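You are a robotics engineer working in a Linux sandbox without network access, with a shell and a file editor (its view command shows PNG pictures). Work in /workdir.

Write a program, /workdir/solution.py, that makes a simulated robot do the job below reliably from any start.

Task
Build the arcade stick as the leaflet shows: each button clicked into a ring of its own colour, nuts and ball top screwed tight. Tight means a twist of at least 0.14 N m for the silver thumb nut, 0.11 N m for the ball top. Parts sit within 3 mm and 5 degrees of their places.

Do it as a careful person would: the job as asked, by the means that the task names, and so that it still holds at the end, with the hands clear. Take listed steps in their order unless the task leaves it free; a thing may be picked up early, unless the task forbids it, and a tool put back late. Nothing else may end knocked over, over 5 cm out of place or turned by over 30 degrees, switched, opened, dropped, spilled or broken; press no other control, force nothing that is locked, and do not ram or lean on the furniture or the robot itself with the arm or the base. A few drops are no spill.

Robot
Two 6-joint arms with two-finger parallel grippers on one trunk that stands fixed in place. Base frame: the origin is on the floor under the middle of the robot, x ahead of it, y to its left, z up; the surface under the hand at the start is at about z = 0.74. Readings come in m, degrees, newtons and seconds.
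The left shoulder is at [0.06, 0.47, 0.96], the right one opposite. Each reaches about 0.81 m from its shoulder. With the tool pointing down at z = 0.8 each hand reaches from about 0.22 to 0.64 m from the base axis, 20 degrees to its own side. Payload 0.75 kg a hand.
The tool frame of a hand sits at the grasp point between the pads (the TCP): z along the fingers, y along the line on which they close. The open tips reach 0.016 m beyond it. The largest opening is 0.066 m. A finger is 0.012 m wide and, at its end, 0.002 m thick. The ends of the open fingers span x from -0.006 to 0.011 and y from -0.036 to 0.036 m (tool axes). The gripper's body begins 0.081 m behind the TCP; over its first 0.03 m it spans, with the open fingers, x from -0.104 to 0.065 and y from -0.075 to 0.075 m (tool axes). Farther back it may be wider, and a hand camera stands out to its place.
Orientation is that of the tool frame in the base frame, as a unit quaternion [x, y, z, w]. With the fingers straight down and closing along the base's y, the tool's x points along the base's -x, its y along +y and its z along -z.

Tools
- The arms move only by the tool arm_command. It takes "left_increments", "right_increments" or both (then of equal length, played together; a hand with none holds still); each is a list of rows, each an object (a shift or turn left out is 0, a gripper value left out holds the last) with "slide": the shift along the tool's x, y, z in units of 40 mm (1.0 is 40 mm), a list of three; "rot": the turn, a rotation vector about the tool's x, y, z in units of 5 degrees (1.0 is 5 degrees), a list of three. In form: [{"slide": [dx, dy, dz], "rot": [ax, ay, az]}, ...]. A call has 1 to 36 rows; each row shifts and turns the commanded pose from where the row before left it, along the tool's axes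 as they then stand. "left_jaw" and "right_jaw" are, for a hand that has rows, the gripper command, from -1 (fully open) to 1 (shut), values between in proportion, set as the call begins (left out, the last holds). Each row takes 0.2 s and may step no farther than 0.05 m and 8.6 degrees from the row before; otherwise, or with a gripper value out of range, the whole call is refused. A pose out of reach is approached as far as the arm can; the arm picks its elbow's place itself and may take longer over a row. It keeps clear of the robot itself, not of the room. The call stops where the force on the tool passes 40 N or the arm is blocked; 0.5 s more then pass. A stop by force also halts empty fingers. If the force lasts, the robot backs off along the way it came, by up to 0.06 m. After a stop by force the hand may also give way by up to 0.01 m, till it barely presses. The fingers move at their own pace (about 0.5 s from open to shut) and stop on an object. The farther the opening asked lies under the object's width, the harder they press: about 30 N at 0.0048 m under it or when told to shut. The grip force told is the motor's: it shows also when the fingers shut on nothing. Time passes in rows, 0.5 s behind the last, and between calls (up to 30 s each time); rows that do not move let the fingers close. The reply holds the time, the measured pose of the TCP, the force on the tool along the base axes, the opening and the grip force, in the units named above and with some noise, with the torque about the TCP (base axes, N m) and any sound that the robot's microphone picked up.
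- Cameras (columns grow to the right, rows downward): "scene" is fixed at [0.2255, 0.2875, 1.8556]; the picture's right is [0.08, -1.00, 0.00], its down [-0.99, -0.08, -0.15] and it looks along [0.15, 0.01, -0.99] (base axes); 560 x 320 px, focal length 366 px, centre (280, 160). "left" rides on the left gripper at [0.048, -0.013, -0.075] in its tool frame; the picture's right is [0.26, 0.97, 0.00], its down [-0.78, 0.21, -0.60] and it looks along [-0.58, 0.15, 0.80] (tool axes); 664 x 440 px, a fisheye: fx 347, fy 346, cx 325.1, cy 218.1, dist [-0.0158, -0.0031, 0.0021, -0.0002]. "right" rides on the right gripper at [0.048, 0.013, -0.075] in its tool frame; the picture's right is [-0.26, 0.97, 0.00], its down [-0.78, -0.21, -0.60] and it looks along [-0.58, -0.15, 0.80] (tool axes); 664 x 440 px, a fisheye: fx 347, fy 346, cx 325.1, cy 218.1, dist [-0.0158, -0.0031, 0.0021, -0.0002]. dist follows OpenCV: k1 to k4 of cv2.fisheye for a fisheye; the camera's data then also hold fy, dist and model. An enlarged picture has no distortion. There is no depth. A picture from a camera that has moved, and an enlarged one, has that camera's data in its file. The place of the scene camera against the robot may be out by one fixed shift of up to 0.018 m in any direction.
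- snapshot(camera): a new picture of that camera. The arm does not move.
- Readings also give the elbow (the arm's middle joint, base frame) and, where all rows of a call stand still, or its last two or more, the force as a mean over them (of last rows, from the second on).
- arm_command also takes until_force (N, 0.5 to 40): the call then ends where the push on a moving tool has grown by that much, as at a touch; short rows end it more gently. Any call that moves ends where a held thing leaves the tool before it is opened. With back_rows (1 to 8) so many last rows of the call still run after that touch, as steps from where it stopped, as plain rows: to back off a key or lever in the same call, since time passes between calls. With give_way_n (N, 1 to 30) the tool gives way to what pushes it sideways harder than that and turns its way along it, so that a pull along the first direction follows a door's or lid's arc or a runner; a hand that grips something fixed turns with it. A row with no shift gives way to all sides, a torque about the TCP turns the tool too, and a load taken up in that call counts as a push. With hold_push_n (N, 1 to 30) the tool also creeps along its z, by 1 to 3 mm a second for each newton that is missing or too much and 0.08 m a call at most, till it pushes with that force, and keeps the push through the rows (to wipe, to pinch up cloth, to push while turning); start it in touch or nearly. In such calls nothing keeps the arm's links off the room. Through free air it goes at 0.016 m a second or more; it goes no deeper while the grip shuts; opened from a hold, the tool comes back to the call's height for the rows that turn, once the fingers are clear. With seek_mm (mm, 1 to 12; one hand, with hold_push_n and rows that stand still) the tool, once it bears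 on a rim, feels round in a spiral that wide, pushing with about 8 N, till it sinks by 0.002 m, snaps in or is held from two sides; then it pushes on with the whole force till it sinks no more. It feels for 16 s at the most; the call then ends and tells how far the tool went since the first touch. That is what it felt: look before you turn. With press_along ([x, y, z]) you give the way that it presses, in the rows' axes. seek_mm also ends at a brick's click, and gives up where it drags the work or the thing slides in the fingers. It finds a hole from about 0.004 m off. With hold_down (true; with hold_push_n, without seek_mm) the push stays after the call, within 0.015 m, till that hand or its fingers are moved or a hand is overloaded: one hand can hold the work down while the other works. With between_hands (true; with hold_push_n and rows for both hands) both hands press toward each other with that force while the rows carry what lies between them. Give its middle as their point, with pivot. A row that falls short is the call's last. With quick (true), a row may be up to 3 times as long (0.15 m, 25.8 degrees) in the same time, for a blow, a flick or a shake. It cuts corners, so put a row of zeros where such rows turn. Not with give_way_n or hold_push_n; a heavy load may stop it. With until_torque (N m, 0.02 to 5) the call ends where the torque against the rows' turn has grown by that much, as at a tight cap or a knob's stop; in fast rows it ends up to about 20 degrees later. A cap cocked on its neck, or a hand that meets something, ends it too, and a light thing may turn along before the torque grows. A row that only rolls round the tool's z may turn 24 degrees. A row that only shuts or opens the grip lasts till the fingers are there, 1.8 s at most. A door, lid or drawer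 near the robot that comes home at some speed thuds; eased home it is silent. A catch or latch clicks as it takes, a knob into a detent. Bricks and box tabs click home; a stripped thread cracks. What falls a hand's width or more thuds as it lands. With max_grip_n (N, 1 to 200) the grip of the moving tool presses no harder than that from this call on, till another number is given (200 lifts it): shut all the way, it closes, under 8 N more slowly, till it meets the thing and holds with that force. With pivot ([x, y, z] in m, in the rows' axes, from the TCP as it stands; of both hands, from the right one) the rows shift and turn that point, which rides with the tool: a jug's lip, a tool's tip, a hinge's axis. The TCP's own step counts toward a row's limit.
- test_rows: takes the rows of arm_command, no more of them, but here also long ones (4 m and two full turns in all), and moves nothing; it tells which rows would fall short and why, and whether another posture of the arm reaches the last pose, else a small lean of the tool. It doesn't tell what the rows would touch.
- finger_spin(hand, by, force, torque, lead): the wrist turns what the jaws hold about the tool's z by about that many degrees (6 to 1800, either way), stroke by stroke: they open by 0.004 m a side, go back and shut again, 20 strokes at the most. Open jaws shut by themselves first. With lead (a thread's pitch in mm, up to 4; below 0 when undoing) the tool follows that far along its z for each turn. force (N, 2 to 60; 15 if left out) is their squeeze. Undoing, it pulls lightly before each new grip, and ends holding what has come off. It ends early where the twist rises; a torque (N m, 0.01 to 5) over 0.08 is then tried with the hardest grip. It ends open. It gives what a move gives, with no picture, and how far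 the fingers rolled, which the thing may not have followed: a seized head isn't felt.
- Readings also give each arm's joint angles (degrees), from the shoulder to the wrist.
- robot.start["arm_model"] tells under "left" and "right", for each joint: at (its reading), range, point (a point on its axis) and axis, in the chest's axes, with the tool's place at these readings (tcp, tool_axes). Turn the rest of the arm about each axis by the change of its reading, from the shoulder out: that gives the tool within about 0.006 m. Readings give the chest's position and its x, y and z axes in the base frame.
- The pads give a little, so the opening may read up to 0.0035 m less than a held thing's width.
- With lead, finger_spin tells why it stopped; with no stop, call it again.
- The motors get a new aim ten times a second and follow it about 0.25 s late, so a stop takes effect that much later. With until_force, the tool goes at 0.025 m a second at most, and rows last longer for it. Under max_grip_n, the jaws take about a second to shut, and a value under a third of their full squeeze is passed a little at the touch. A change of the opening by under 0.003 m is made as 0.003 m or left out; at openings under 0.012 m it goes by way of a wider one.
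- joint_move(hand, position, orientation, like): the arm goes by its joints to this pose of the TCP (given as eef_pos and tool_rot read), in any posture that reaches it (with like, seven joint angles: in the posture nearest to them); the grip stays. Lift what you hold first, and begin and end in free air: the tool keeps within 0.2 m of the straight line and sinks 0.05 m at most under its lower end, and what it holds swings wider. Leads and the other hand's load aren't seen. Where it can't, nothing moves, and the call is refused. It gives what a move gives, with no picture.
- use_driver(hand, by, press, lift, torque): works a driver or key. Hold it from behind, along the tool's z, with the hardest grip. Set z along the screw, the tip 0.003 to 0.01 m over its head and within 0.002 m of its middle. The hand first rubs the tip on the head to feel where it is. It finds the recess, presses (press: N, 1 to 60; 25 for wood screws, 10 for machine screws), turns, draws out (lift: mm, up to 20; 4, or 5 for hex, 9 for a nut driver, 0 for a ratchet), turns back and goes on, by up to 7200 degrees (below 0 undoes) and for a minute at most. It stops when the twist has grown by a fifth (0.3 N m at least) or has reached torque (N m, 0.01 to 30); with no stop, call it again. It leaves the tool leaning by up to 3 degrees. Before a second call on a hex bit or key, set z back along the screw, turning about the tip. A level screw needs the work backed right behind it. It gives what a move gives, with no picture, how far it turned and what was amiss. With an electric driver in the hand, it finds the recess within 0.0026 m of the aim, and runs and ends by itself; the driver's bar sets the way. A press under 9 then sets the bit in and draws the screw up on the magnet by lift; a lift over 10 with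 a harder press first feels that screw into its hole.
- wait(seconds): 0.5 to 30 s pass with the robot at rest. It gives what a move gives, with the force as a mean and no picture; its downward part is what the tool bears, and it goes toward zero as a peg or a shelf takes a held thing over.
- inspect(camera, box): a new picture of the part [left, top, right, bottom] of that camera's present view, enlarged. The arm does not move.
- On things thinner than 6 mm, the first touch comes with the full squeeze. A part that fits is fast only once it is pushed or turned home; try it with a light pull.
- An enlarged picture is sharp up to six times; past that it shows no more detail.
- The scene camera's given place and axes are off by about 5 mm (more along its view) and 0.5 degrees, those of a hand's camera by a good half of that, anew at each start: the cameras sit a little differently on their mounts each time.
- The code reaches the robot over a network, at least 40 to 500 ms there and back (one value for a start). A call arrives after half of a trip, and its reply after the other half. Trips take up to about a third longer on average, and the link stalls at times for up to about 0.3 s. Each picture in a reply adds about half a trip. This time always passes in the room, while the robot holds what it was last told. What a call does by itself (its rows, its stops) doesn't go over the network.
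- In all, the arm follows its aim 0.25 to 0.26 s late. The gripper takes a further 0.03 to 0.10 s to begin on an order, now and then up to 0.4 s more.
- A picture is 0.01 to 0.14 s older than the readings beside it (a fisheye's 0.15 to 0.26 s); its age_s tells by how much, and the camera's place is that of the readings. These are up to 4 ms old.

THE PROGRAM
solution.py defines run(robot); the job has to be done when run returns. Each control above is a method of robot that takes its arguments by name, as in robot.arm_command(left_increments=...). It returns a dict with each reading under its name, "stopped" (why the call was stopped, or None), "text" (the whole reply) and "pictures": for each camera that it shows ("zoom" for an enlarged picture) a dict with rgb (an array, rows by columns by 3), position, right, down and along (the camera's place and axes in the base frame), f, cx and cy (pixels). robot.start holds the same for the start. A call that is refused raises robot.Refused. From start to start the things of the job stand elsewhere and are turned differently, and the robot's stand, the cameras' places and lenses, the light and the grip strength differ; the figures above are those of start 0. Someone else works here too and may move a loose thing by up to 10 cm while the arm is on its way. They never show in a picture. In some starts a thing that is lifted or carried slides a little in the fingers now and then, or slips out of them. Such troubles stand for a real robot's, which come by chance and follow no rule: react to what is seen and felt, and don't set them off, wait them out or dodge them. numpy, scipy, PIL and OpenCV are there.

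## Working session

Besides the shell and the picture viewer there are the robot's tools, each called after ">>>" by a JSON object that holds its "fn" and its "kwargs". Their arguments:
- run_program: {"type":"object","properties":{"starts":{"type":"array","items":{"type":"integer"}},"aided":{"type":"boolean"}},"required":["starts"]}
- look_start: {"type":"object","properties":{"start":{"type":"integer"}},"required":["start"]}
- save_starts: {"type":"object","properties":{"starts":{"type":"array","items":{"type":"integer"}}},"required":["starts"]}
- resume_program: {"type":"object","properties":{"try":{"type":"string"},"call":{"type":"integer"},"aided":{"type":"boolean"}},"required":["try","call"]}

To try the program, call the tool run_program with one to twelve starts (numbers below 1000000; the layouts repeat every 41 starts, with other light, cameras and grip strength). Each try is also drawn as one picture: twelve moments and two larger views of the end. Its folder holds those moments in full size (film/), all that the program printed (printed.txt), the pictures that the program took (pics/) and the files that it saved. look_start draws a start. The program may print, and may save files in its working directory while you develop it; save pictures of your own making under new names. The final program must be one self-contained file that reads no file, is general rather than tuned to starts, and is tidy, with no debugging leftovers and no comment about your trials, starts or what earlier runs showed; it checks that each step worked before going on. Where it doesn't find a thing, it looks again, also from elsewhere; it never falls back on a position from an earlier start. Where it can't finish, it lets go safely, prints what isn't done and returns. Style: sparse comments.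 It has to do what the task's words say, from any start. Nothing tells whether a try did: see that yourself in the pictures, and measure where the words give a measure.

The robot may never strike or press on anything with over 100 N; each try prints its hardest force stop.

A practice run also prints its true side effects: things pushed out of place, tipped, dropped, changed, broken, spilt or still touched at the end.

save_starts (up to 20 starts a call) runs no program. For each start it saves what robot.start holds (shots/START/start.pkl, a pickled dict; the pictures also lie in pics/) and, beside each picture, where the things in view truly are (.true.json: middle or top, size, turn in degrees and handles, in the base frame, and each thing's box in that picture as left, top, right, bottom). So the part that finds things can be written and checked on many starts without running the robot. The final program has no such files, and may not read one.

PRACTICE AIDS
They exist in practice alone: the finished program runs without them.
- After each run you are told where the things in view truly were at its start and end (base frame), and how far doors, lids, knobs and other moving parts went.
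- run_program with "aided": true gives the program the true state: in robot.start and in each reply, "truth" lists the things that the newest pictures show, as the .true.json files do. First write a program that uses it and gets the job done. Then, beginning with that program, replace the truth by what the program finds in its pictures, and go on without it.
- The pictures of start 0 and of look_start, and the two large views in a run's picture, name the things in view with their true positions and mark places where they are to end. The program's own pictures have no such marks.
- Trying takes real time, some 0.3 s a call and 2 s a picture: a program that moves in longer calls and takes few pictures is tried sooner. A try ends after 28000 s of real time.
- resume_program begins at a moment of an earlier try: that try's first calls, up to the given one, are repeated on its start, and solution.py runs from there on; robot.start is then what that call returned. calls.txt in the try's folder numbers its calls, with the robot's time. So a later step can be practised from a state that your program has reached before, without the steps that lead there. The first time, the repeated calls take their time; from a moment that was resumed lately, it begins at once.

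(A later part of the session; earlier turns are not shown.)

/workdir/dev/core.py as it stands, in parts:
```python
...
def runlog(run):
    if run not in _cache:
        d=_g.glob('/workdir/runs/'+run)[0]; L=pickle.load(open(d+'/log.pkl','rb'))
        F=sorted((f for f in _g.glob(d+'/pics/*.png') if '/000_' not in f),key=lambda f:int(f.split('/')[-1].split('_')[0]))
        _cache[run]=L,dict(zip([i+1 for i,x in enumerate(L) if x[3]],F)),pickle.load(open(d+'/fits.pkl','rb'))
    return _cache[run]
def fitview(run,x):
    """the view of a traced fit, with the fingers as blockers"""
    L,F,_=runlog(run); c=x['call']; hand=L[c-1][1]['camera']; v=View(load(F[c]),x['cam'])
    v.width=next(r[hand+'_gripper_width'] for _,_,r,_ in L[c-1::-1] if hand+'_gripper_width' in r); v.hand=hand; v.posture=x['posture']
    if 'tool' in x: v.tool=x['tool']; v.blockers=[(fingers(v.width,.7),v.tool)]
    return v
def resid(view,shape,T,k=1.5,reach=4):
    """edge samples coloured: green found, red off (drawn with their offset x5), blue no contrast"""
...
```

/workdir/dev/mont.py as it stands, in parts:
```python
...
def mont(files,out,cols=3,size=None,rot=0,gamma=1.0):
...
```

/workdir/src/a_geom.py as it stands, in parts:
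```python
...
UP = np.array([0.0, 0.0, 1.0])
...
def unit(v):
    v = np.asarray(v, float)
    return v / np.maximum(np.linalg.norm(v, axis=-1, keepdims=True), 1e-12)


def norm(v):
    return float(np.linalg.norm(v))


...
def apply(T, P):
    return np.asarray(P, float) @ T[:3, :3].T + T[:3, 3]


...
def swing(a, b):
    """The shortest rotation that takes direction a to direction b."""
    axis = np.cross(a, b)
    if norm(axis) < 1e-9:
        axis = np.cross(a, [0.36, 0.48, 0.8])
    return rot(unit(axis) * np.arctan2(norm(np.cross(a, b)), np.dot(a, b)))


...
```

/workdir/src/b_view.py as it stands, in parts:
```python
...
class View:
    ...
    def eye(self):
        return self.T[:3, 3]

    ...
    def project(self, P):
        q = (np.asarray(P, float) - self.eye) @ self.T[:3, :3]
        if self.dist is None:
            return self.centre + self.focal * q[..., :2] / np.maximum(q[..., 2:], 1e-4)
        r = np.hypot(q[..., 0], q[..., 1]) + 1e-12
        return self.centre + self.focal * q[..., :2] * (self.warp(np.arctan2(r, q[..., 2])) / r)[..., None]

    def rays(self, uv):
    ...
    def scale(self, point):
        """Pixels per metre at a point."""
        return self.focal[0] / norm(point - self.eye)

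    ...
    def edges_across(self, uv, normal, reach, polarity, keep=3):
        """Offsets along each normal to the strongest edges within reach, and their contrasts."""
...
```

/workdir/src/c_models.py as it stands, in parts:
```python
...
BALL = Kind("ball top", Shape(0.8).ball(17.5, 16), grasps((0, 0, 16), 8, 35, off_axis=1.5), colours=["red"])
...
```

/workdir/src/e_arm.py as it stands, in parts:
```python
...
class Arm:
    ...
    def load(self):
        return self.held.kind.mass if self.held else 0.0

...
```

```bash
cd /workdir; dev/py <<'E'
ims=[]
for run,calls in (('023_start0',[71]),('023_start3',[63,74,77]),('023_start8',[66,73])):
    L,F,X=runlog(run)
    for c in calls:
        xs=[x for x in X if x['call']==c and 'ball' in x['what']]
        for x in xs[:1]:
            v=fitview(run,x); print(run,c,x['score'].__round__(2),x['T'][:3,3],'eye',v.eye,v.scale(x['T'][:3,3])/1e3)
            ims.append(resid(v,BALL.shape,x['T'],1.5,8))
mont(ims,'/workdir/pics/v.png',3,440)
E
```

```text
023_start0 71 0.14 [ 0.5861 -0.0924  0.7397] eye [ 0.4517 -0.0732  1.0525] 7.263967979553278
023_start3 63 0.59 [ 0.5884 -0.2914  0.7504] eye [ 0.42   -0.1623  1.0501] 6.743874945031656
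023_start3 74 0.62 [ 0.5955 -0.2918  0.7436] eye [ 0.3424 -0.3171  1.0496] 6.225139177481503
023_start3 77 0.3 [ 0.4114 -0.1404  0.7395] eye [ 0.3413 -0.0378  1.0516] 7.373785958440804
023_start8 66 0.53 [ 0.4831 -0.2394  0.741 ] eye [0.3729 0.0458 1.0489] 3.6051592697308825
023_start8 73 0.38 [ 0.3569 -0.187   0.7408] eye [ 0.2915 -0.1135  1.0476] 7.6870236300562045
```

View /workdir/pics/v.png

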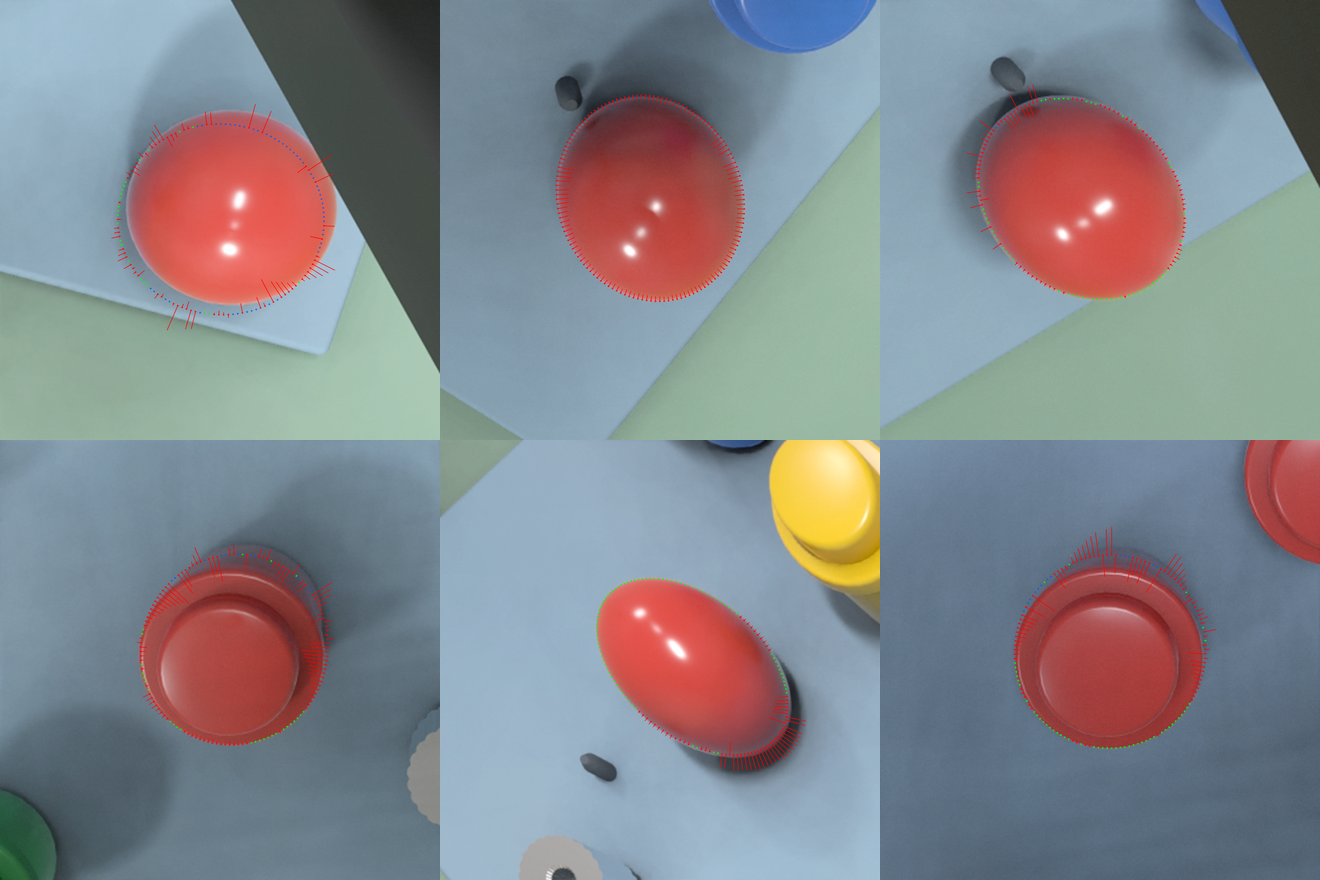

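```bash
cd /workdir; grep -h "ball" runs/023_start3/log.txt | grep -v survey | head -8 | cut -c1-140; dev/py <<'E'
from scipy.optimize import least_squares
def cone(v,T):
    c=v.project(apply(T,[0,0,.016]))
    red=v.rgb[...,0].astype(float)/(v.rgb[...,2].astype(float)+5)
    m=(red>1.0).astype('u1'); lab=ndimage.label(m)[0]; m=ndimage.binary_fill_holes(lab==lab[int(c[1]),int(c[0])]).astype('u1')
    ct=max(cv2.findContours(m,cv2.RETR_EXTERNAL,cv2.CHAIN_APPROX_NONE)[0],key=len)[:,0].astype(float)
    n=unit(ct-ct.mean(0)); off,con=v.edges_across(ct,n,5,np.zeros(len(ct))); j=con.argmax(1); ct=ct+n*off[np.arange(len(j)),j][:,None]
    R=v.rays(ct); a=unit(R.mean(0)); S=swing(UP,a)
    f=lambda p: np.arccos(R@(S@unit([p[0],p[1],1])))-p[2]
    r=least_squares(f,[0,0,.05],loss='cauchy',f_scale=2e-4); return S@unit([*r.x[:2],1]),r.x[2],np.median(abs(r.fun))
for run,calls in (('023_start0',[71]),('023_start3',[63,74]),('023_start8',[66])):
    L,F,X=runlog(run); O=[]
    st=[x for x in X if x['tag']=='track'][0]['T'][2,3]
    for c in calls:
        x=[x for x in X if x['call']==c and 'ball' in x['what']][0]; v=fitview(run,x); d,a,res=cone(v,x['T']); O.append((v.eye,d,a))
        print(run,c,'res mm %.2f'%(res*350),'case z %.4f'%st,[(r,(v.eye+d*r/1e3/np.sin(a)).round(4)) for r in (17,17.5)])
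    if len(O)>1:
        A=sum(np.eye(3)-np.outer(d,d) for e,d,a in O); b=sum((np.eye(3)-np.outer(d,d))@e for e,d,a in O); P=np.linalg.solve(A,b); print('tri',P,[norm(P-e)*np.sin(a)*1e3 for e,d,a in O])
E
python3 - <<'E'
import json,glob
for f in sorted(glob.glob('/workdir/shots/*/pics/*.true.json')):
    for t in (lambda j:j if isinstance(j,list) else j.get('things',[]))(json.load(open(f))):
        if 'ball' in t['name']: print(f,t); break
E
```

```text
  63  111s   ident ball top tilt 0 filled 0.98 merit 0.23 red 0.59/137 [-7.3  5.9  2.8  0.   0.   0. ] pic63
  63  111s patch [ 0.596 -0.297  0.748] girth 20.2 red hidden 0.00 -> ball top
  64  111s   ident ball top tilt 0 filled 0.94 merit -0.18 red 0.18/137 [-3.3  6.9  1.8  0.   0.   0. ] pic64
  65  111s   ident ball top tilt 0 filled 1.00 merit 0.32 red 0.68/137 [ 0.  -0.4 -8.   0.   0.   0. ] pic65
  65  111s patch [ 0.408 -0.135  0.748] girth 19.2 red hidden 0.00 -> ball top
  74  125s   ident ball top tilt 0 filled 0.98 merit 0.26 red 0.62/137 [-4.7 -0.2 -3.9  0.   0.   0. ] pic74
  74  125s patch [ 0.6   -0.292  0.748] girth 20.4 red hidden 0.00 -> ball top
  77  129s   ident ball top tilt 0 filled 0.96 merit -0.06 red 0.30/137 [ 0.1  1.  -8.1  0.   0.   0. ] pic77
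023_start0 71 res mm 0.04 case z 0.7456 [(17, array([ 0.5815, -0.0892,  0.7682])), (17.5, array([ 0.5853, -0.0896,  0.7599]))]
023_start3 63 res mm 0.04 case z 0.7493 [(17, array([ 0.5877, -0.2909,  0.7681])), (17.5, array([ 0.5926, -0.2946,  0.7598]))]
023_start3 74 res mm 0.03 case z 0.7493 [(17, array([ 0.5873, -0.2926,  0.769 ])), (17.5, array([ 0.5945, -0.2919,  0.7608]))]
tri [ 0.5896 -0.2922  0.7658] [np.float64(17.15688592780944), np.float64(17.179579259640203)]
023_start8 66 res mm 0.05 case z 0.7492 [(17, array([ 0.4793, -0.2295,  0.7669])), (17.5, array([ 0.4825, -0.2376,  0.7586]))]
```

```bash
cd /workdir; sed -n 153,341p runs/023_start0/log.txt | grep -v "stops so far" | cut -c1-130 | awk '!/turn/ || n++%3==0 || /twist 0\.[1-9]/'
```

```text
 143  220s ===== the board at (34, -40) mm in the case
 146  224s   ident board tilt 0 filled 0.93 merit 0.18 green 0.54/676 [ 2.3 -4.1 -0.8  0.   0.   0. ] pic146
 146  224s   ident button tilt 0 filled 0.19 merit -0.46 None 0.08/252 [-4.1 11.7 -1.5  0.   0.   0. ] pic146
 146  224s patch [0.595 0.479 0.745] girth 18.1 green hidden 0.13 -> board
 146  224s survey left [0.1  0.24 0.  ] left 295 ['ball top']
 146  224s route board left [0. 0. 0.] [0.598 0.475 0.745] [0.47  0.288 0.755] 0.08436
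 148  230s measure board 0.63/697 [-0.5  0.8  0.7 -0.2  0.3  0.1] pic148
 155  236s grasp [-0.3 -0.1 -0.1 -0.2 -0.   0. ] opening 0.026 lift -1.6
 156  237s width 0.0129
 158  239s grip board 0.62/471 [ 0.4 -0.1  0.6 -0.1 -0.2 -0.1] pic158
 160  243s grip board 0.60/473 [-0.  -0.2  0.2 -0.2  0.1  0.2] pic160
 160  243s track left 0.72/206 [-1.   1.1 -1.8  0.1  0.  -0.1] pic160
 162  245s grip board 0.64/472 [-0.   0.   0.   0.2  0.1 -0.1] pic162
 162  245s track left 0.44/147 [ 0.2  0.   0.2 -0.2  0.1 -0. ] pic162
 164  246s grip board 0.62/473 [-0. -0. -0.  0.  0.  0.] pic164
 164  246s track left 0.53/126 [ 0.8 -0.1  0.8  0.  -0.1  0. ] pic164
 167  250s tap [-0. -0.] [0.1035 0.1003]
 167  250s    sink [ 1.3 -0.4 10.3 -0.2 -0.5  0.4] -0.9
 168  250s    sink [-0.1 -0.4  5.3 -0.1 -0.2  0.3] -0.8
 169  251s    sink [-0.3 -0.2  4.6 -0.1 -0.1  0.2] 0.6
 170  253s    sink [-0.2 -0.4  0.8 -0.2 -0.1 -0.3] 3.1
 171  254s    sink [ 0.1 -0.4  0.6 -0.2 -0.1 -0.3] 7.6
 176  260s track left 0.71/269 [ 0.3 -0.7 -0.3  0.  -0.  -0.1] pic176
 177  260s measure board 0.59/697 [ 0.2  0.2  0.2 -0.4  0.4 -0.5] pic177
 177  260s checkpoint 177
 177  260s ===== the weight at (-33, -40) mm in the case
 177  260s route weight left [  0. -20.   0.] [0.562 0.294 0.733] [0.535 0.573 0.745] relay 11 11.5
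 179  264s measure weight 0.69/240 [-2.9 -5.1  7.6 -0.2 -0.1  0.1] pic179
 180  264s route weight left [-7.  0.  0.] [0.559 0.289 0.741] [0.535 0.573 0.745] relay 11 9.784
 182  267s measure weight 0.88/179 [-0.2  2.4 -1.8 -0.1 -0.1  0. ] pic182
 193  276s grasp [ 0.9 -0.3  1.6  0.   0.4 -0. ] opening 0.046 lift 14.2
 194  277s width 0.035
 196  280s hoist [55.7 40.1 93.5] 1.411 0.8508
 197  282s hoist [ 55.8  42.7 103.2] 1.007 0.8486
 198  283s hoist [ 54.1  44.2 113.8] 0.6227 0.8753
 199  285s hoist [ 52.2  48.3 113.7] 0.4206 0.8773
 200  286s hoist [ 50.3  54.1 111.6] 0.1695 0.8696
 201  287s hoist [ 48.5  58.  111.4] -0.05263 0.8717
 202  287s grip weight 0.55/152 [ 1.5  1.7  2.  -0.2  1.   0.6] pic202
 205  299s grip weight 0.50/161 [-0.4 -3.5  1.6  2.6 -1.5 -0.4] pic205
 210  306s route weight left [0. 0. 0.] [0.533 0.573 0.745] [0.403 0.288 0.751] 1.18
 212  308s measure weight 0.70/186 [-0.3 -4.  -2.2  0.8 -0.1  0.1] pic212
 218  314s grasp [ 0.7  0.3 -1.   0.2  0.4 -0.1] opening 0.046 lift 0.1
 219  315s width 0.0336
 221  317s grip weight 0.61/171 [ 0.   0.4  0.3  0.2 -0.  -0.2] pic221
 223  324s grip weight 0.71/169 [-0.1 -0.4  1.  -0.7  0.6  0. ] pic223
 223  324s track left 0.61/296 [-0.5  0.3 -0.7  0.  -0.   0. ] pic223
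 225  326s grip weight 0.67/161 [-0.3  0.3 -1.8  2.1 -0.7 -0.6] pic225
 225  326s track left 0.47/310 [ 0.2 -0.3  0.2  0.   0.  -0. ] pic225
 227  327s grip weight 0.70/161 [-0.   0.1 -0.1 -0.  -0.1  0.1] pic227
 227  327s track left 0.60/250 [ 0.2 -0.1  0.  -0.  -0.   0.2] pic227
 231  331s tap [-0. -0.] [-0.4049 -0.0822]
 231  331s    sink [ 1.8 -1.2 10.9 -0.5 -1.  -0.3] -0.5
 232  332s    sink [-1.  -0.   4.1 -0.1 -0.1 -0.3] -0.9
 233  332s    sink [-1.3  0.1  3.4 -0.3 -0.2 -0.6] -0.4
 234  334s    sink [-0.4 -0.4  0.5 -0.3 -0.1  0. ] 2.4
 235  335s    sink [-0.4 -0.8 -2.5 -0.3 -0.1 -0. ] 0.8
 236  336s    sink [-0.2 -0.8 -3.  -0.3 -0.2 -0.1] 12.5
 241  341s track left 0.55/551 [ 0.2  0.  -0.2  0.  -0.  -0.1] pic241
 242  341s measure weight 0.57/274 [ 0.  -0.6 -0.4 -1.  -0.7  0.6] pic242
 242  341s checkpoint 242
 242  341s ===== the lever unit at (0, 78) mm in the case
 242  341s route lever unit left [0. 0. 0.] [0.557 0.711 0.744] [0.436 0.406 0.751] 0.1847
 244  347s measure lever unit 0.60/552 [-0.4  0.   0.8 -0.1 -0.   0.1] pic244
 247  349s measure lever unit 0.56/550 [ 0.2 -0.   0.4  0.1 -0.1 -0.1] pic247
 254  355s grasp [ 0.6 -0.4  0.6 -0.5  0.5  0.1] opening 0.064 lift 0.5
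 255  357s width 0.0514
 257  358s grip lever unit 0.46/546 [-0.4 -0.  -1.  -0.3  0.8 -0.1] pic257
 259  364s grip lever unit 0.42/545 [ 0.  -0.1 -2.7 -0.9 -0.  -0.1] pic259
 259  364s track left 0.59/480 [-0.4  0.1 -0.4  0.1 -0.   0.1] pic259
 261  366s grip lever unit 0.43/545 [ 0.2  0.2 -0.1  0.4 -0.4  0.3] pic261
 261  366s track left 0.55/487 [ 0.   0.   0.1  0.  -0.  -0. ] pic261
 263  368s grip lever unit 0.46/546 [-0.2  0.   0.1 -0.   0.4  0.2] pic263
 263  368s track left 0.58/455 [-0.7 -0.5 -0.8 -0.1  0.1 -0.6] pic263
 267  376s tap [-0. -0.] [ 0.0843 -1.4417]
 267  376s    sink [ 3.1 -2.  18.2 -0.5 -0.3  0.1] -0.7
 268  377s    sink [-0.3  0.2  9.8 -0.2  0.7  0.5] 0.3
 269  378s    sink [ 0.1  0.2  9.1 -0.1  0.7  0.6] -1
 270  379s    sink [ 0.5  0.7  3.9 -0.  -0.   0.3] -0.1
 271  380s    sink [0.4 0.8 0.2 0.1 0.1 0.1] 10
 276  385s track left 0.55/596 [ 0.9  0.7  0.   0.  -0.   0.6] pic276
 277  385s measure lever unit 0.53/483 [-0.  -0.3 -1.  -0.3 -0.1 -0.2] pic277
 277  385s checkpoint 277
 277  385s ===== the panel at (0, 0) mm in the case
 277  385s route panel left [  0.   0. -40.] [0.4   0.628 0.769] [0.436 0.328 0.797] 0.0631
 279  391s measure panel 0.69/598 [-0.1  0.5 -0.4  0.1  0.   0.1] pic279
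 285  396s grasp [-0.6 -0.4 -1.1 -0.1 -0.1 -0.1] opening 0.034 lift 0.8
 286  398s width 0.0217
 288  400s grip panel 0.53/364 [ 0.  -0.   0.2  0.1 -0.1 -1.6] pic288
 290  406s grip panel 0.51/363 [-0.   0.   0.  -0.  -0.1 -0. ] pic290
 290  406s track left 0.00/0 [0. 0. 0. 0. 0. 0.] pic290
 292  408s grip panel 0.52/364 [ 0.   0.  -0.   0.   0.1 -0. ] pic292
 292  408s track left 0.00/0 [0. 0. 0. 0. 0. 0.] pic292
 294  409s grip panel 0.52/364 [ 0. -0. -0. -0.  0. -0.] pic294
 294  409s track left 0.00/0 [0. 0. 0. 0. 0. 0.] pic294
 298  413s tap [-0. -0.] [0.4339 0.1537]
 298  413s    sink [ 1.8 -0.4 20.   0.3 -0.5 -0. ] -0.7
 299  414s    sink [-1.2  0.5 13.4  0.6  0.4  0.1] -0.2
 300  415s    sink [-0.6 -0.5  9.1 -0.1 -0.2 -0.1] -0.1
 301  416s    sink [ 0.3  0.3  4.1 -0.  -0.2 -0. ] 0.1
 302  418s    sink [ 0.5  0.2  0.3 -0.  -0.2 -0. ] 9.8
 307  423s track left 0.67/16 [-0.3 -0.3 -0.   0.  -0.  -0.1] pic307
 308  423s measure panel 0.65/572 [0.7 0.3 0.8 0.1 0.1 0. ] pic308
 308  423s checkpoint 308
 308  423s ===== the nut at (-66, 116) mm in the case
 308  423s route nut left [0. 0. 0.] [0.447 0.157 0.745] [0.37  0.444 0.807] 0.0141
 310  426s measure nut 0.55/206 [ 1.2 -0.   1.2  0.   0.   0. ] pic310
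 315  431s grasp [-0.   0.3 -0.3 -0.2 -0.1  0.1] opening 0.0332 lift 0.8
 316  433s width 0.0206
 318  434s grip nut 0.58/185 [-0.1  0.3 -0.4  0.2  0.  -0. ] pic318
 320  439s grip nut 0.49/182 [ 0.1  0.1 -0.7 -0.2  1.1 -0. ] pic320
 320  439s track left 0.50/265 [ 0.1  0.1  0.3 -0.   0.   0.1] pic320
 321  439s grip nut 0.49/183 [ 0. -0. -0. -0.  0. -0.] pic321
 321  439s track left 0.47/260 [ 0.5 -0.   0.4  0.   0.  -0. ] pic321
 323  441s grip nut 0.51/183 [ 0.2 -0.1 -0.1 -0.3 -0.3 -0. ] pic323
 323  441s track left 0.48/247 [-0.4  0.4 -0.3 -0.  -0.1 -0. ] pic323
 325  443s tap [-0. -0.] [0.4806 0.1917]
 325  443s    sink [ 3.5 -0.  12.9 -0.6 -1.1 -0.2] 0.7
 326  444s    sink [-0.7 -0.4  4.2 -0.6  0.5 -0.1] 1.3
 327  445s    sink [-0.9 -0.4  2.7 -0.6  0.5 -0.1] 1
 328  446s    sink [-0.9 -0.9 -0.1 -0.2  0.4 -0. ] 7.5
 329  448s   turn 167 twist 0.016 lag 0.60 drift 2.6 z 14.7 width 20.3 lift 1.5
 334  454s track left 0.44/683 [ 0.9 -0.2  1.2 -0.1 -0.  -0. ] pic334
 335  454s measure nut 0.47/200 [-0.9 -0.5 -0.5  0.  -0.1  0. ] pic335
 337  461s track left 0.79/191 [-0.1 -0.4  0.8 -0.  -0.1 -0.1] pic337
 344  473s track left 0.62/132 [ 2.9  1.3  0.6  0.1 -0.   1.1] pic344
 351  485s track left 0.83/128 [ 3.7  2.7  1.  -0.2 -0.4  2. ] pic351
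 358  494s   turn 1133 twist -0.012 lag -0.08 drift 1.0 z 12.3 width 19.9 lift -0.1
 362  500s track left 0.76/119 [-0.9 -0.9  0.9 -0.1 -0.1 -0.5] pic362
 368  508s   turn 1432 twist 0.019 lag 0.20 drift 1.2 z 11.1 width 19.9 lift 0.1
 374  515s track left 0.57/118 [ 2.3  2.6  0.5  0.1 -0.   1.1] pic374
 377  518s   turn 1470 twist 0.019 lag 0.10 drift 0.4 z 12.3 width 19.9 lift 2.7
 380  520s   turn 1518 twist 0.041 lag 0.21 drift 1.5 z 12.1 width 19.9 lift 3.6
 383  523s   turn 1566 twist 0.100 lag 0.24 drift 2.1 z 11.9 width 19.9 lift 8.2
 386  525s   turn 1602 twist 0.010 lag -0.21 drift 2.6 z 11.8 width 19.9 lift 7.1
 389  527s   turn 1650 twist 0.049 lag 0.01 drift 2.5 z 11.8 width 19.9 lift 3.9
 392  530s   turn 1698 twist 0.021 lag -0.11 drift 2.4 z 11.5 width 19.9 lift 3.5
 395  532s   turn 1746 twist -0.002 lag -0.31 drift 1.8 z 11.5 width 19.9 lift -1.0
 401  539s track left 0.64/116 [-2.6 -2.2  0.8 -0.2 -0.1 -1.1] pic401
 404  542s   turn 1792 twist 0.009 lag 0.21 drift 0.0 z 11.4 width 20.3 lift 2.1
 407  544s   turn 1840 twist 0.009 lag 0.29 drift 0.2 z 11.1 width 19.9 lift 7.5
 410  547s   turn 1888 twist 0.019 lag 0.19 drift 0.2 z 10.8 width 19.9 lift 8.9
 413  549s   turn 1936 twist 0.010 lag 0.09 drift 0.4 z 10.7 width 19.9 lift 5.4
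 416  552s   turn 1984 twist 0.029 lag 0.21 drift 0.5 z 10.6 width 19.9 lift 2.9
 419  554s   turn 2032 twist 0.040 lag 0.41 drift 0.4 z 10.5 width 19.9 lift 2.9
 422  556s   turn 2080 twist 0.018 lag 0.42 drift 0.2 z 10.3 width 19.9 lift -0.6
 427  563s track left 0.49/130 [-2.1 -0.8  0.7 -0.1 -0.1 -0.8] pic427
 431  567s   turn 2128 twist 0.038 lag 0.70 drift 0.1 z 10.1 width 20.3 lift 1.1
 432  568s   turn 2144 twist 0.190 lag 1.50 drift 0.1 z 9.9 width 20.3 lift 2.1
 433  568s   turn 2148 twist 0.198 lag 1.72 drift 0.2 z 9.9 width 20.3 lift 3.7
 434  569s   turn 2152 twist 0.269 lag 2.01 drift 0.2 z 9.9 width 20.3 lift 2.2
 439  575s track left 0.58/89 [-3.4 -2.2  0.2 -0.   0.2 -1.7] pic439
 440  575s measure nut 0.42/201 [-0.3 -0.5  0.9 -0.1 -0.1  0. ] pic440
 440  575s checkpoint 440
 440  575s ===== the nut at (66, 116) mm in the case
```

```bash
cd /workdir; sed -n 341,600p runs/023_start0/log.txt | grep -v "stops so far" | cut -c1-110 | grep -v "grip\|sink" | awk '!/turn/ || /twist 0\.[1-9]/ || /drift [3-9]/'; sed -n 600,647p runs/023_start0/log.txt | cut -c1-120;  sed -n 815,873p runs/023_start0/log.txt | cut -c1-120
```

```text
 440  575s ===== the nut at (66, 116) mm in the case
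 440  575s route nut left [0. 0. 0.] [0.481 0.072 0.745] [0.503 0.445 0.807] 0.2273
 442  580s measure nut 0.43/204 [ 0.3  0.7  0.7  0.1  0.1 -0. ] pic442
 450  587s grasp [ 0.6  0.1  0.8 -0.3 -0.4 -0.1] opening 0.0332 lift -1.4
 451  588s width 0.0206
 455  595s track left 0.80/97 [-0.5  0.3  0.2 -0.   0.1 -0.1] pic455
 456  595s track left 0.79/97 [-0.2  0.5 -0.1 -0.   0.1 -0. ] pic456
 458  597s track left 0.82/80 [-0.  -0.7 -0.5  0.   0.1 -0.1] pic458
 462  600s tap [-0. -0.] [0.3178 0.7662]
 471  610s track left 0.56/525 [ 0.8  0.4  0.8 -0.   0.  -0. ] pic471
 472  610s measure nut 0.52/206 [-0.4 -0.5 -0.2  0.1 -0.2  0. ] pic472
 474  616s track left 0.49/707 [ 0.1 -0.   0.7 -0.1  0.   0. ] pic474
 482  630s track left 0.59/454 [ 8.  -4.6  0.9 -0.2  0.2  3.9] pic482
 488  642s track left 0.59/451 [ 0.9 -0.1  0.7 -0.   0.1  0.3] pic488
 495  654s track left 0.53/457 [-2.2  1.4  0.8 -0.1 -0.  -1. ] pic495
 504  667s track left 0.57/443 [-1.6 -0.3  1.1 -0.1  0.1 -0.6] pic504
 518  679s   turn 1624 twist -0.011 lag 0.07 drift 3.0 z 12.1 width 20.3 lift 9.0
 531  691s track left 0.55/442 [ 2.  -0.6  1.  -0.   0.1  0.8] pic531
 557  716s track left 0.59/443 [-1.1  1.9  0.4 -0.  -0.  -0.7] pic557
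 562  720s   turn 2152 twist 0.130 lag 1.00 drift 1.3 z 9.5 width 20.6 lift 7.3
 564  722s   turn 2160 twist 0.222 lag 1.51 drift 1.4 z 9.4 width 20.6 lift 8.1
 565  723s   turn 2164 twist 0.248 lag 1.37 drift 1.5 z 9.4 width 20.6 lift 7.8
 570  728s track left 0.78/121 [-6.2  2.3 -0.7  0.4  1.  -2.4] pic570
 571  728s measure nut 0.38/203 [-1.2 -1.2  1.8 -0.1 -0.2  0.1] pic571
 571  728s checkpoint 571
 571  728s ===== the nut at (-66, -116) mm in the case
 571  728s route nut right [  0. -10.   0.] [ 0.521 -0.051  0.746] [0.37  0.013 0.745] relay 49 5.471
 574  736s measure nut 0.45/210 [ 0.  -1.8  0.8 -0.2  0.1  0. ] pic574
 581  743s grasp [ 0.8  0.1 -0.2  0.2 -0.4  0.1] opening 0.0332 lift 0.4
 582  744s width 0.0203
 592  759s route nut left [0. 0. 0.] [0.369 0.013 0.745] [0.371 0.213 0.807] 8.927e-06
 595  766s measure nut 0.49/200 [1.1 1.2 0.7 0.1 0.1 0. ] pic595
 601  772s grasp [-0.6 -0.7  1.1 -0.1 -0.3  0. ] opening 0.0332 lift -1.5
 602  773s width 0.021
 606  778s track left 0.69/613 [-0.1 -0.2  0.5  0.1 -0.  -0.4] pic606
 607  778s track left 0.70/614 [ 0.2 -0.1  0.1  0.   0.  -0. ] pic607
 609  780s track left 0.70/547 [-0.2 -0.1 -0.5  0.  -0.  -0. ] pic609
 610  781s tap [-0. -0.] [-0.1327  0.461 ]
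 618  790s track left 0.79/344 [ 0.4 -0.3  0.3 -0.   0.  -0. ] pic618
 619  790s measure nut 0.41/205 [-0.6 -0.2  0.  -0.  -0.1  0. ] pic619
 621  796s track left 0.77/368 [-0.3 -0.1  0.4 -0.   0.   0.1] pic621
 629  809s track left 0.69/272 [-4.8  2.5  0.  -0.1 -0.1  2.4] pic629
 635  820s track left 0.43/256 [-2.4  1.2  0.5  0.  -0.1  1. ] pic635
 645  834s track left 0.64/265 [ 1.7 -0.8  0.1  0.  -0.  -0.6] pic645
 654  847s track left 0.64/265 [ 1.5 -0.7 -0.   0.  -0.  -0.6] pic654
 680  870s track left 0.61/259 [-1.3  0.9  0.3 -0.  -0.1  0.9] pic680
 705  894s track left 0.66/256 [-0.2 -0.   0.4 -0.  -0.1  0.5] pic705
 713  901s   turn 2177 twist 0.310 lag 2.50 drift 1.6 z 8.4 width 19.9 lift 6.5
 714  901s   turn 2181 twist 0.320 lag 2.58 drift 1.7 z 8.4 width 20.3 lift 5.6
 719  907s track left 0.62/938 [ 5.7 -3.5  1.1  0.2  0.2 -3.5] pic719
 720  907s measure nut 0.38/204 [-1.2  0.2 -0.4 -0.2  0.1  0.1] pic720
 720  907s checkpoint 720
 720  907s ===== the nut at (66, -116) mm in the case
 720  907s route nut left [ 0. -5.  0.] [ 0.305 -0.087  0.747] [0.503 0.212 0.807] 2.873
 722  912s measure nut 0.53/207 [ 0.5 -1.2 -1.3  0.1  0.1  0. ] pic722
 727  916s grasp [ 0.1 -0.3 -1.1 -0.  -0.1 -0.1] opening 0.0332 lift 0.8
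 728  918s width 0.0206
 732  924s track left 0.79/222 [ 0.3  1.   0.3  0.   0.1 -0.1] pic732
 733  924s track left 0.80/224 [-0.   0.   0.1  0.   0.1 -0. ] pic733
 735  926s track left 0.65/198 [-0.2 -0.2 -1.   0.1  0.1  0. ] pic735
 739  929s tap [-0. -0.] [0.9124 0.0563]
 749  940s track left 0.69/548 [ 0.6 -0.3  0.5 -0.   0.   0. ] pic749
 750  940s measure nut 0.40/201 [-0.9 -0.4 -0.3  0.1 -0.1  0. ] pic750
 752  946s track left 0.62/650 [ 0.2 -0.3  0.4  0.   0.  -0.1] pic752
 760  959s track left 0.58/650 [-4.2 -2.3  0.4  0.1 -0.   2.2] pic760
 767  973s track left 0.44/631 [-1.5 -1.7  1.   0.1 -0.   0.8] pic767
 774  985s track left 0.56/639 [ 1.1  1.3  0.5  0.   0.  -0.5] pic774
 783  998s track left 0.57/666 [-1.2 -2.8 -0.2 -0.1 -0.3  1.6] pic783
 792 1008s   turn 1560 twist 0.040 lag 0.48 drift 3.0 z 12.3 width 20.3 lift 10.6
 793 1009s   turn 1576 twist 0.040 lag 0.41 drift 3.3 z 12.3 width 20.3 lift 10.8
 794 1010s   turn 1592 twist 0.020 lag 0.18 drift 3.7 z 12.1 width 19.9 lift 7.5
 795 1010s   turn 1608 twist 0.030 lag -0.14 drift 3.9 z 12.0 width 19.9 lift 7.5
 796 1011s   turn 1624 twist -0.031 lag 0.19 drift 4.0 z 12.1 width 19.9 lift 6.7
 800 1016s track left 0.53/630 [ 0.7  1.9  0.7 -0.  -0.  -0.6] pic800
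 809 1024s   turn 1736 twist 0.028 lag 0.18 drift 3.0 z 11.2 width 20.3 lift 8.8
 810 1025s   turn 1752 twist 0.059 lag 0.60 drift 3.0 z 11.0 width 20.3 lift 12.9
 811 1025s   turn 1768 twist 0.047 lag 0.31 drift 3.3 z 10.7 width 20.3 lift 12.4
 812 1026s   turn 1784 twist 0.038 lag 0.30 drift 3.6 z 10.6 width 20.3 lift 10.3
 813 1027s   turn 1800 twist 0.027 lag 0.20 drift 3.7 z 10.7 width 20.3 lift 10.0
 814 1028s   turn 1816 twist 0.017 lag 0.28 drift 3.6 z 10.6 width 20.3 lift 12.2
 815 1028s   turn 1832 twist 0.028 lag 0.09 drift 3.6 z 10.5 width 20.3 lift 5.3
 816 1029s   turn 1848 twist 0.012 lag 0.37 drift 3.5 z 10.4 width 20.3 lift 4.2
 817 1030s   turn 1864 twist 0.028 lag 0.36 drift 3.4 z 10.4 width 20.3 lift 4.1
 827 1040s track left 0.57/644 [ 5.9  3.3  0.3  0.1 -0.1 -2.8] pic827
 844 1056s   turn 2170 twist 0.270 lag 1.62 drift 1.8 z 8.8 width 20.3 lift 4.6
 845 1057s   turn 2174 twist 0.298 lag 1.70 drift 1.8 z 8.7 width 20.3 lift 4.3
 850 1062s track left 0.72/262 [ 0.   1.   0.1 -0.  -0.  -0.2] pic850
 851 1062s measure nut 0.52/211 [-1.  -0.   0.6  0.1  0.   0. ] pic851
 851 1062s checkpoint 851
 851 1062s ===== the button at (15, 16) mm in the case
 851 1062s ===== the button at (15, 16) mm in the case
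 853 1064s track left 0.79/889 [ 0.1 -0.1  0.7 -0.   0.  -0.1] pic853
 853 1064s rings ['red', 'red', 'yellow', 'yellow', 'green', 'green', 'blue', 'blue']
 853 1064s route button left [0. 0. 0.] [0.327 0.07  0.742] [0.454 0.345 0.789] 0.02786
 855 1067s measure button 0.68/252 [ 2.7 -0.2  1.4 -0.2 -0.6  0.2] pic855
 861 1073s grasp [0.5 0.6 0.  0.3 0.  0.7] opening 0.045 lift 1.3
 862 1074s width 0.0315
 864 1076s grip button 0.49/239 [ 0.4 -0.3 -0.8  0.9  1.7  0. ] pic864
 866 1081s grip button 0.58/232 [-0.5 -0.  -0.3  0.3  1.7  0. ] pic866
 866 1081s track left 0.76/495 [-0.4 -0.1  0.2  0.1  0.   0.1] pic866
 867 1081s grip button 0.59/229 [-0.  -0.  -0.   0.   0.1  0. ] pic867
 867 1081s track left 0.75/495 [ 0.  -0.   0.1  0.   0.   0. ] pic867
 869 1082s grip button 0.57/232 [-0.1  0.   0.2 -0.1  0.1  0. ] pic869
 869 1082s track left 0.72/471 [ 0.   0.2 -0.2  0.  -0.   0. ] pic869
 870 1083s tap [-0. -0.] [-0.4633  0.5066]
 870 1083s    sink [ 2.2 -0.4 19.8 -0.3 -0.   0.1] -0.7
 871 1084s    sink [-0.4  0.8  7.9  0.1  0.9  0.4] 2.9
 872 1085s    sink [ 0.   0.3  0.9  0.1 -0.   0.2] 2.5
 873 1086s    sink [ 0.5  0.2 -2.3  0.1 -0.1  0.1] 2.1
 874 1087s    sink [ 0.6  0.2 -3.1  0.2 -0.1  0.1] 5.2
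 879 1092s track left 0.71/523 [-0.4 -0.1  0.3  0.1  0.  -0. ] pic879
 880 1092s measure button 0.73/206 [ 0.2  0.   0.5 -0.   0.7  0.1] pic880
 883 1097s    > arm_command {'heard': 'snap'}
 883 1097s   press 16 19.8 [ 0.1  0.4  0.6 -0.2 -0.2 -0.2]
 885 1099s checkpoint 885
 885 1099s ===== the button at (-27, 16) mm in the case
 885 1099s route button left [  0. -20.   0.] [0.514 0.023 0.742] [0.411 0.344 0.789] 3.349
 887 1102s measure button 0.68/253 [1.  0.6 1.1 0.  0.  0. ] pic887
 895 1110s grasp [-0.2  0.7  0.4 -1.  -0.6  0.3] opening 0.045 lift 0.8
 896 1111s width 0.0315
 898 1113s grip button 0.61/229 [ 0.3 -0.3  0.  -0.5  0.3  0. ] pic898
 900 1118s grip button 0.49/232 [-0.9 -0.1  0.3 -0.2  1.   0. ] pic900
 900 1118s track left 0.67/340 [ 0.6 -0.2  0.4  0.1  0.   0.1] pic900
 901 1118s grip button 0.51/233 [-0.2 -0.1  0.  -0.3  0.4  0. ] pic901
 901 1118s track left 0.69/337 [ 0.1 -0.1  0.1  0.   0.   0. ] pic901
 903 1119s grip button 0.50/233 [-0.   0.1  0.1  0.2 -0.3 -0. ] pic903
 903 1119s track left 0.58/309 [-0.1  0.4 -0.8  0.1 -0.  -0.1] pic903
 904 1120s tap [-0. -0.] [0.0004 0.1633]
 904 1120s    sink [ 2.5 -0.9 18.9 -0.3 -1.2 -0.3] 1
 905 1121s    sink [-0.3  0.2  9.3  0.2 -0.1 -0.4] 2.2
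 906 1123s    sink [ 0.1  0.2  4.  -0.   0.1 -0.2] 1.2
 907 1124s    sink [ 0.7 -0.  -0.4 -0.1 -0.1  0.1] 6.7
 912 1129s track left 0.72/503 [-0.1 -0.5  0.8  0.   0.   0.1] pic912
 913 1129s measure button 0.69/175 [ 0.3 -0.   0.2  0.1  0.5  0. ] pic913
 916 1134s    > arm_command {'heard': 'snap'}
 916 1134s   press 16 18.8 [ 0.4  0.4  0.3  0.1 -0.1  0.2]
 918 1136s checkpoint 918
 918 1136s ===== the button at (25, -22) mm in the case
1176 1432s ===== the washer at (0, 78) mm in the case
1176 1432s route washer left [  0. -10.   0.] [0.566 0.127 0.756] [0.438 0.406 0.807] 1.913
1178 1436s measure washer 0.78/280 [0.2 0.9 0.5 0.1 0.  0. ] pic1178
1187 1443s grasp [-0.4  0.3  1.   0.3 -0.   0.2] opening 0.052 lift 0.9
1188 1444s width 0.0378
1190 1446s grip washer 0.61/234 [ 0.5  0.  -0.3  0.5 -0.2 -0. ] pic1190
1192 1451s grip washer 0.66/233 [ 0.2  0.  -0.4  0.2  0.1 -0. ] pic1192
1192 1451s track left 0.65/288 [0.3 0.9 0.2 0.  0.  0. ] pic1192
1193 1451s grip washer 0.66/233 [ 0.  -0.  -0.   0.  -0.1 -0. ] pic1193
1193 1451s track left 0.80/251 [-0.  -0.   0.1  0.   0.  -0. ] pic1193
1195 1453s grip washer 0.66/233 [-0.1  0.   0.1 -0.   0.3 -0. ] pic1195
1195 1453s track left 0.83/227 [-0.   0.3 -0.1 -0.   0.  -0. ] pic1195
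1198 1455s tap [-0. -0.] [0.1299 0.0707]
1198 1455s    sink [ 1.7 -0.2 42.7 -0.5 -0.3  0.3] -1.7
1199 1456s    sink [ 0.   0.1 35.1 -0.5  0.5  0.4] -1.1
1200 1457s    sink [-1.   0.3 33.2 -0.4  0.9  0.5] -1.8
1201 1458s    sink [ 1.6 -1.3 29.1 -0.2 -0.1  0. ] -0.5
1202 1460s    sink [ 1.3 -1.2 21.7 -0.1 -0.2 -0.1] -0.3
1203 1461s    sink [ 1.3 -1.7 16.7 -0.1 -0.2 -0.1] -0.6
1204 1463s    sink [ 1.2 -1.5 10.2 -0.1 -0.3 -0.2] -0.8
1205 1464s    sink [ 1.5 -1.6  4.8  0.  -0.2 -0.5] -0.8
1206 1465s    sink [ 1.3 -1.6 -0.7  0.  -0.2 -0.5] -1
1207 1466s    sink [ 1.6 -1.3 -2.7  0.  -0.2 -0.4] 2.1
1208 1467s    sink [ 1.9 -1.2 -3.2  0.  -0.4 -0.3] 12.3
1213 1473s track left 0.91/185 [ 0.3 -0.2  0.6 -0.   0.1 -0. ] pic1213
1214 1473s measure washer 0.72/253 [-0.4 -0.7 -0.5  0.1 -0.1  0. ] pic1214
1214 1473s checkpoint 1214
1214 1473s ===== the sleeve at (0, 78) mm in the case
1214 1473s route sleeve left [0. 0. 0.] [0.314 0.004 0.744] [0.438 0.407 0.804] 0.003829
1216 1477s measure sleeve 0.88/332 [ 2.1  0.  -0.1  0.   0.1  0. ] pic1216
1223 1483s grasp [-0.1  0.1 -1.5 -0.3  0.6 -0.1] opening 0.0268 lift 0.3
1224 1484s width 0.0133
1226 1486s grip sleeve 0.61/248 [ 0.2 -0.7  0.3 -0.7  0.7 -0. ] pic1226
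1228 1491s grip sleeve 0.56/248 [-0.2 -0.  -0.2 -0.   0.7  0. ] pic1228
1228 1491s track left 0.84/299 [-0.4  0.1  0.4  0.1  0.  -0. ] pic1228
1229 1491s grip sleeve 0.54/248 [ 0.  -0.  -0.1 -0.   0.   0. ] pic1229
1229 1491s track left 0.87/298 [-0.  0. -0.  0.  0. -0.] pic1229
1231 1493s grip sleeve 0.55/249 [ 0.  -0.1 -0.  -0.1  0.1  0. ] pic1231
1231 1493s track left 0.73/294 [-0.1 -0.1 -0.8 -0.   0.   0. ] pic1231
1235 1496s tap [-0. -0.] [0.0268 1.2926]
1235 1496s    sink [ 1.5  1.  45.2  0.2 -0.2 -0.1] -0.2
1236 1497s    sink [-0.9  1.4 38.3  0.3  0.8 -0.1] 1.3
1237 1498s    sink [-0.9  1.3 37.9  0.4  0.8 -0.1] 3.5
1238 1499s    sink [-2.4  1.3 34.6  0.5  1.4 -0.1] -0.9
1239 1500s    sink [ 1.7 -0.8 31.8 -0.1  0.   0.3] -1.8
1240 1502s    sink [ 2.6 -1.4 29.3 -0.1 -0.6  0.4] 8.8
1243 1504s tap [-0. -0.] [-0.0637  0.277 ]
1243 1504s    sink [ 1.4  0.  34.4  0.3 -1.3 -0.2] -1.4
1244 1505s    sink [-1.8  0.5 24.8  0.7  0.  -0.3] -1.2
1245 1506s    sink [-0.9  0.1 17.7  0.1  0.2  0.1] -1.4
1246 1508s    sink [-0.7  0.1 11.3  0.1  0.5  0.2] -0.5
1247 1509s    sink [1.  0.2 6.6 0.  0.2 0.2] -0.9
1248 1510s    sink [1.2 0.2 1.5 0.  0.2 0.2] -0.2
1249 1511s    sink [ 1.4  0.2 -1.1 -0.   0.2  0.2] 2.8
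1250 1512s    sink [ 1.9  0.3 -1.5 -0.1  0.   0.2] 13.6
1255 1518s track left 0.82/190 [ 0.4 -0.1  0.5 -0.   0.1 -0.1] pic1255
1256 1518s measure sleeve 0.92/304 [-0.5  0.5 -0.2  0.1 -0.  -0. ] pic1256
1256 1518s checkpoint 1256
1256 1518s ===== the ball top at (0, 78) mm in the case
```

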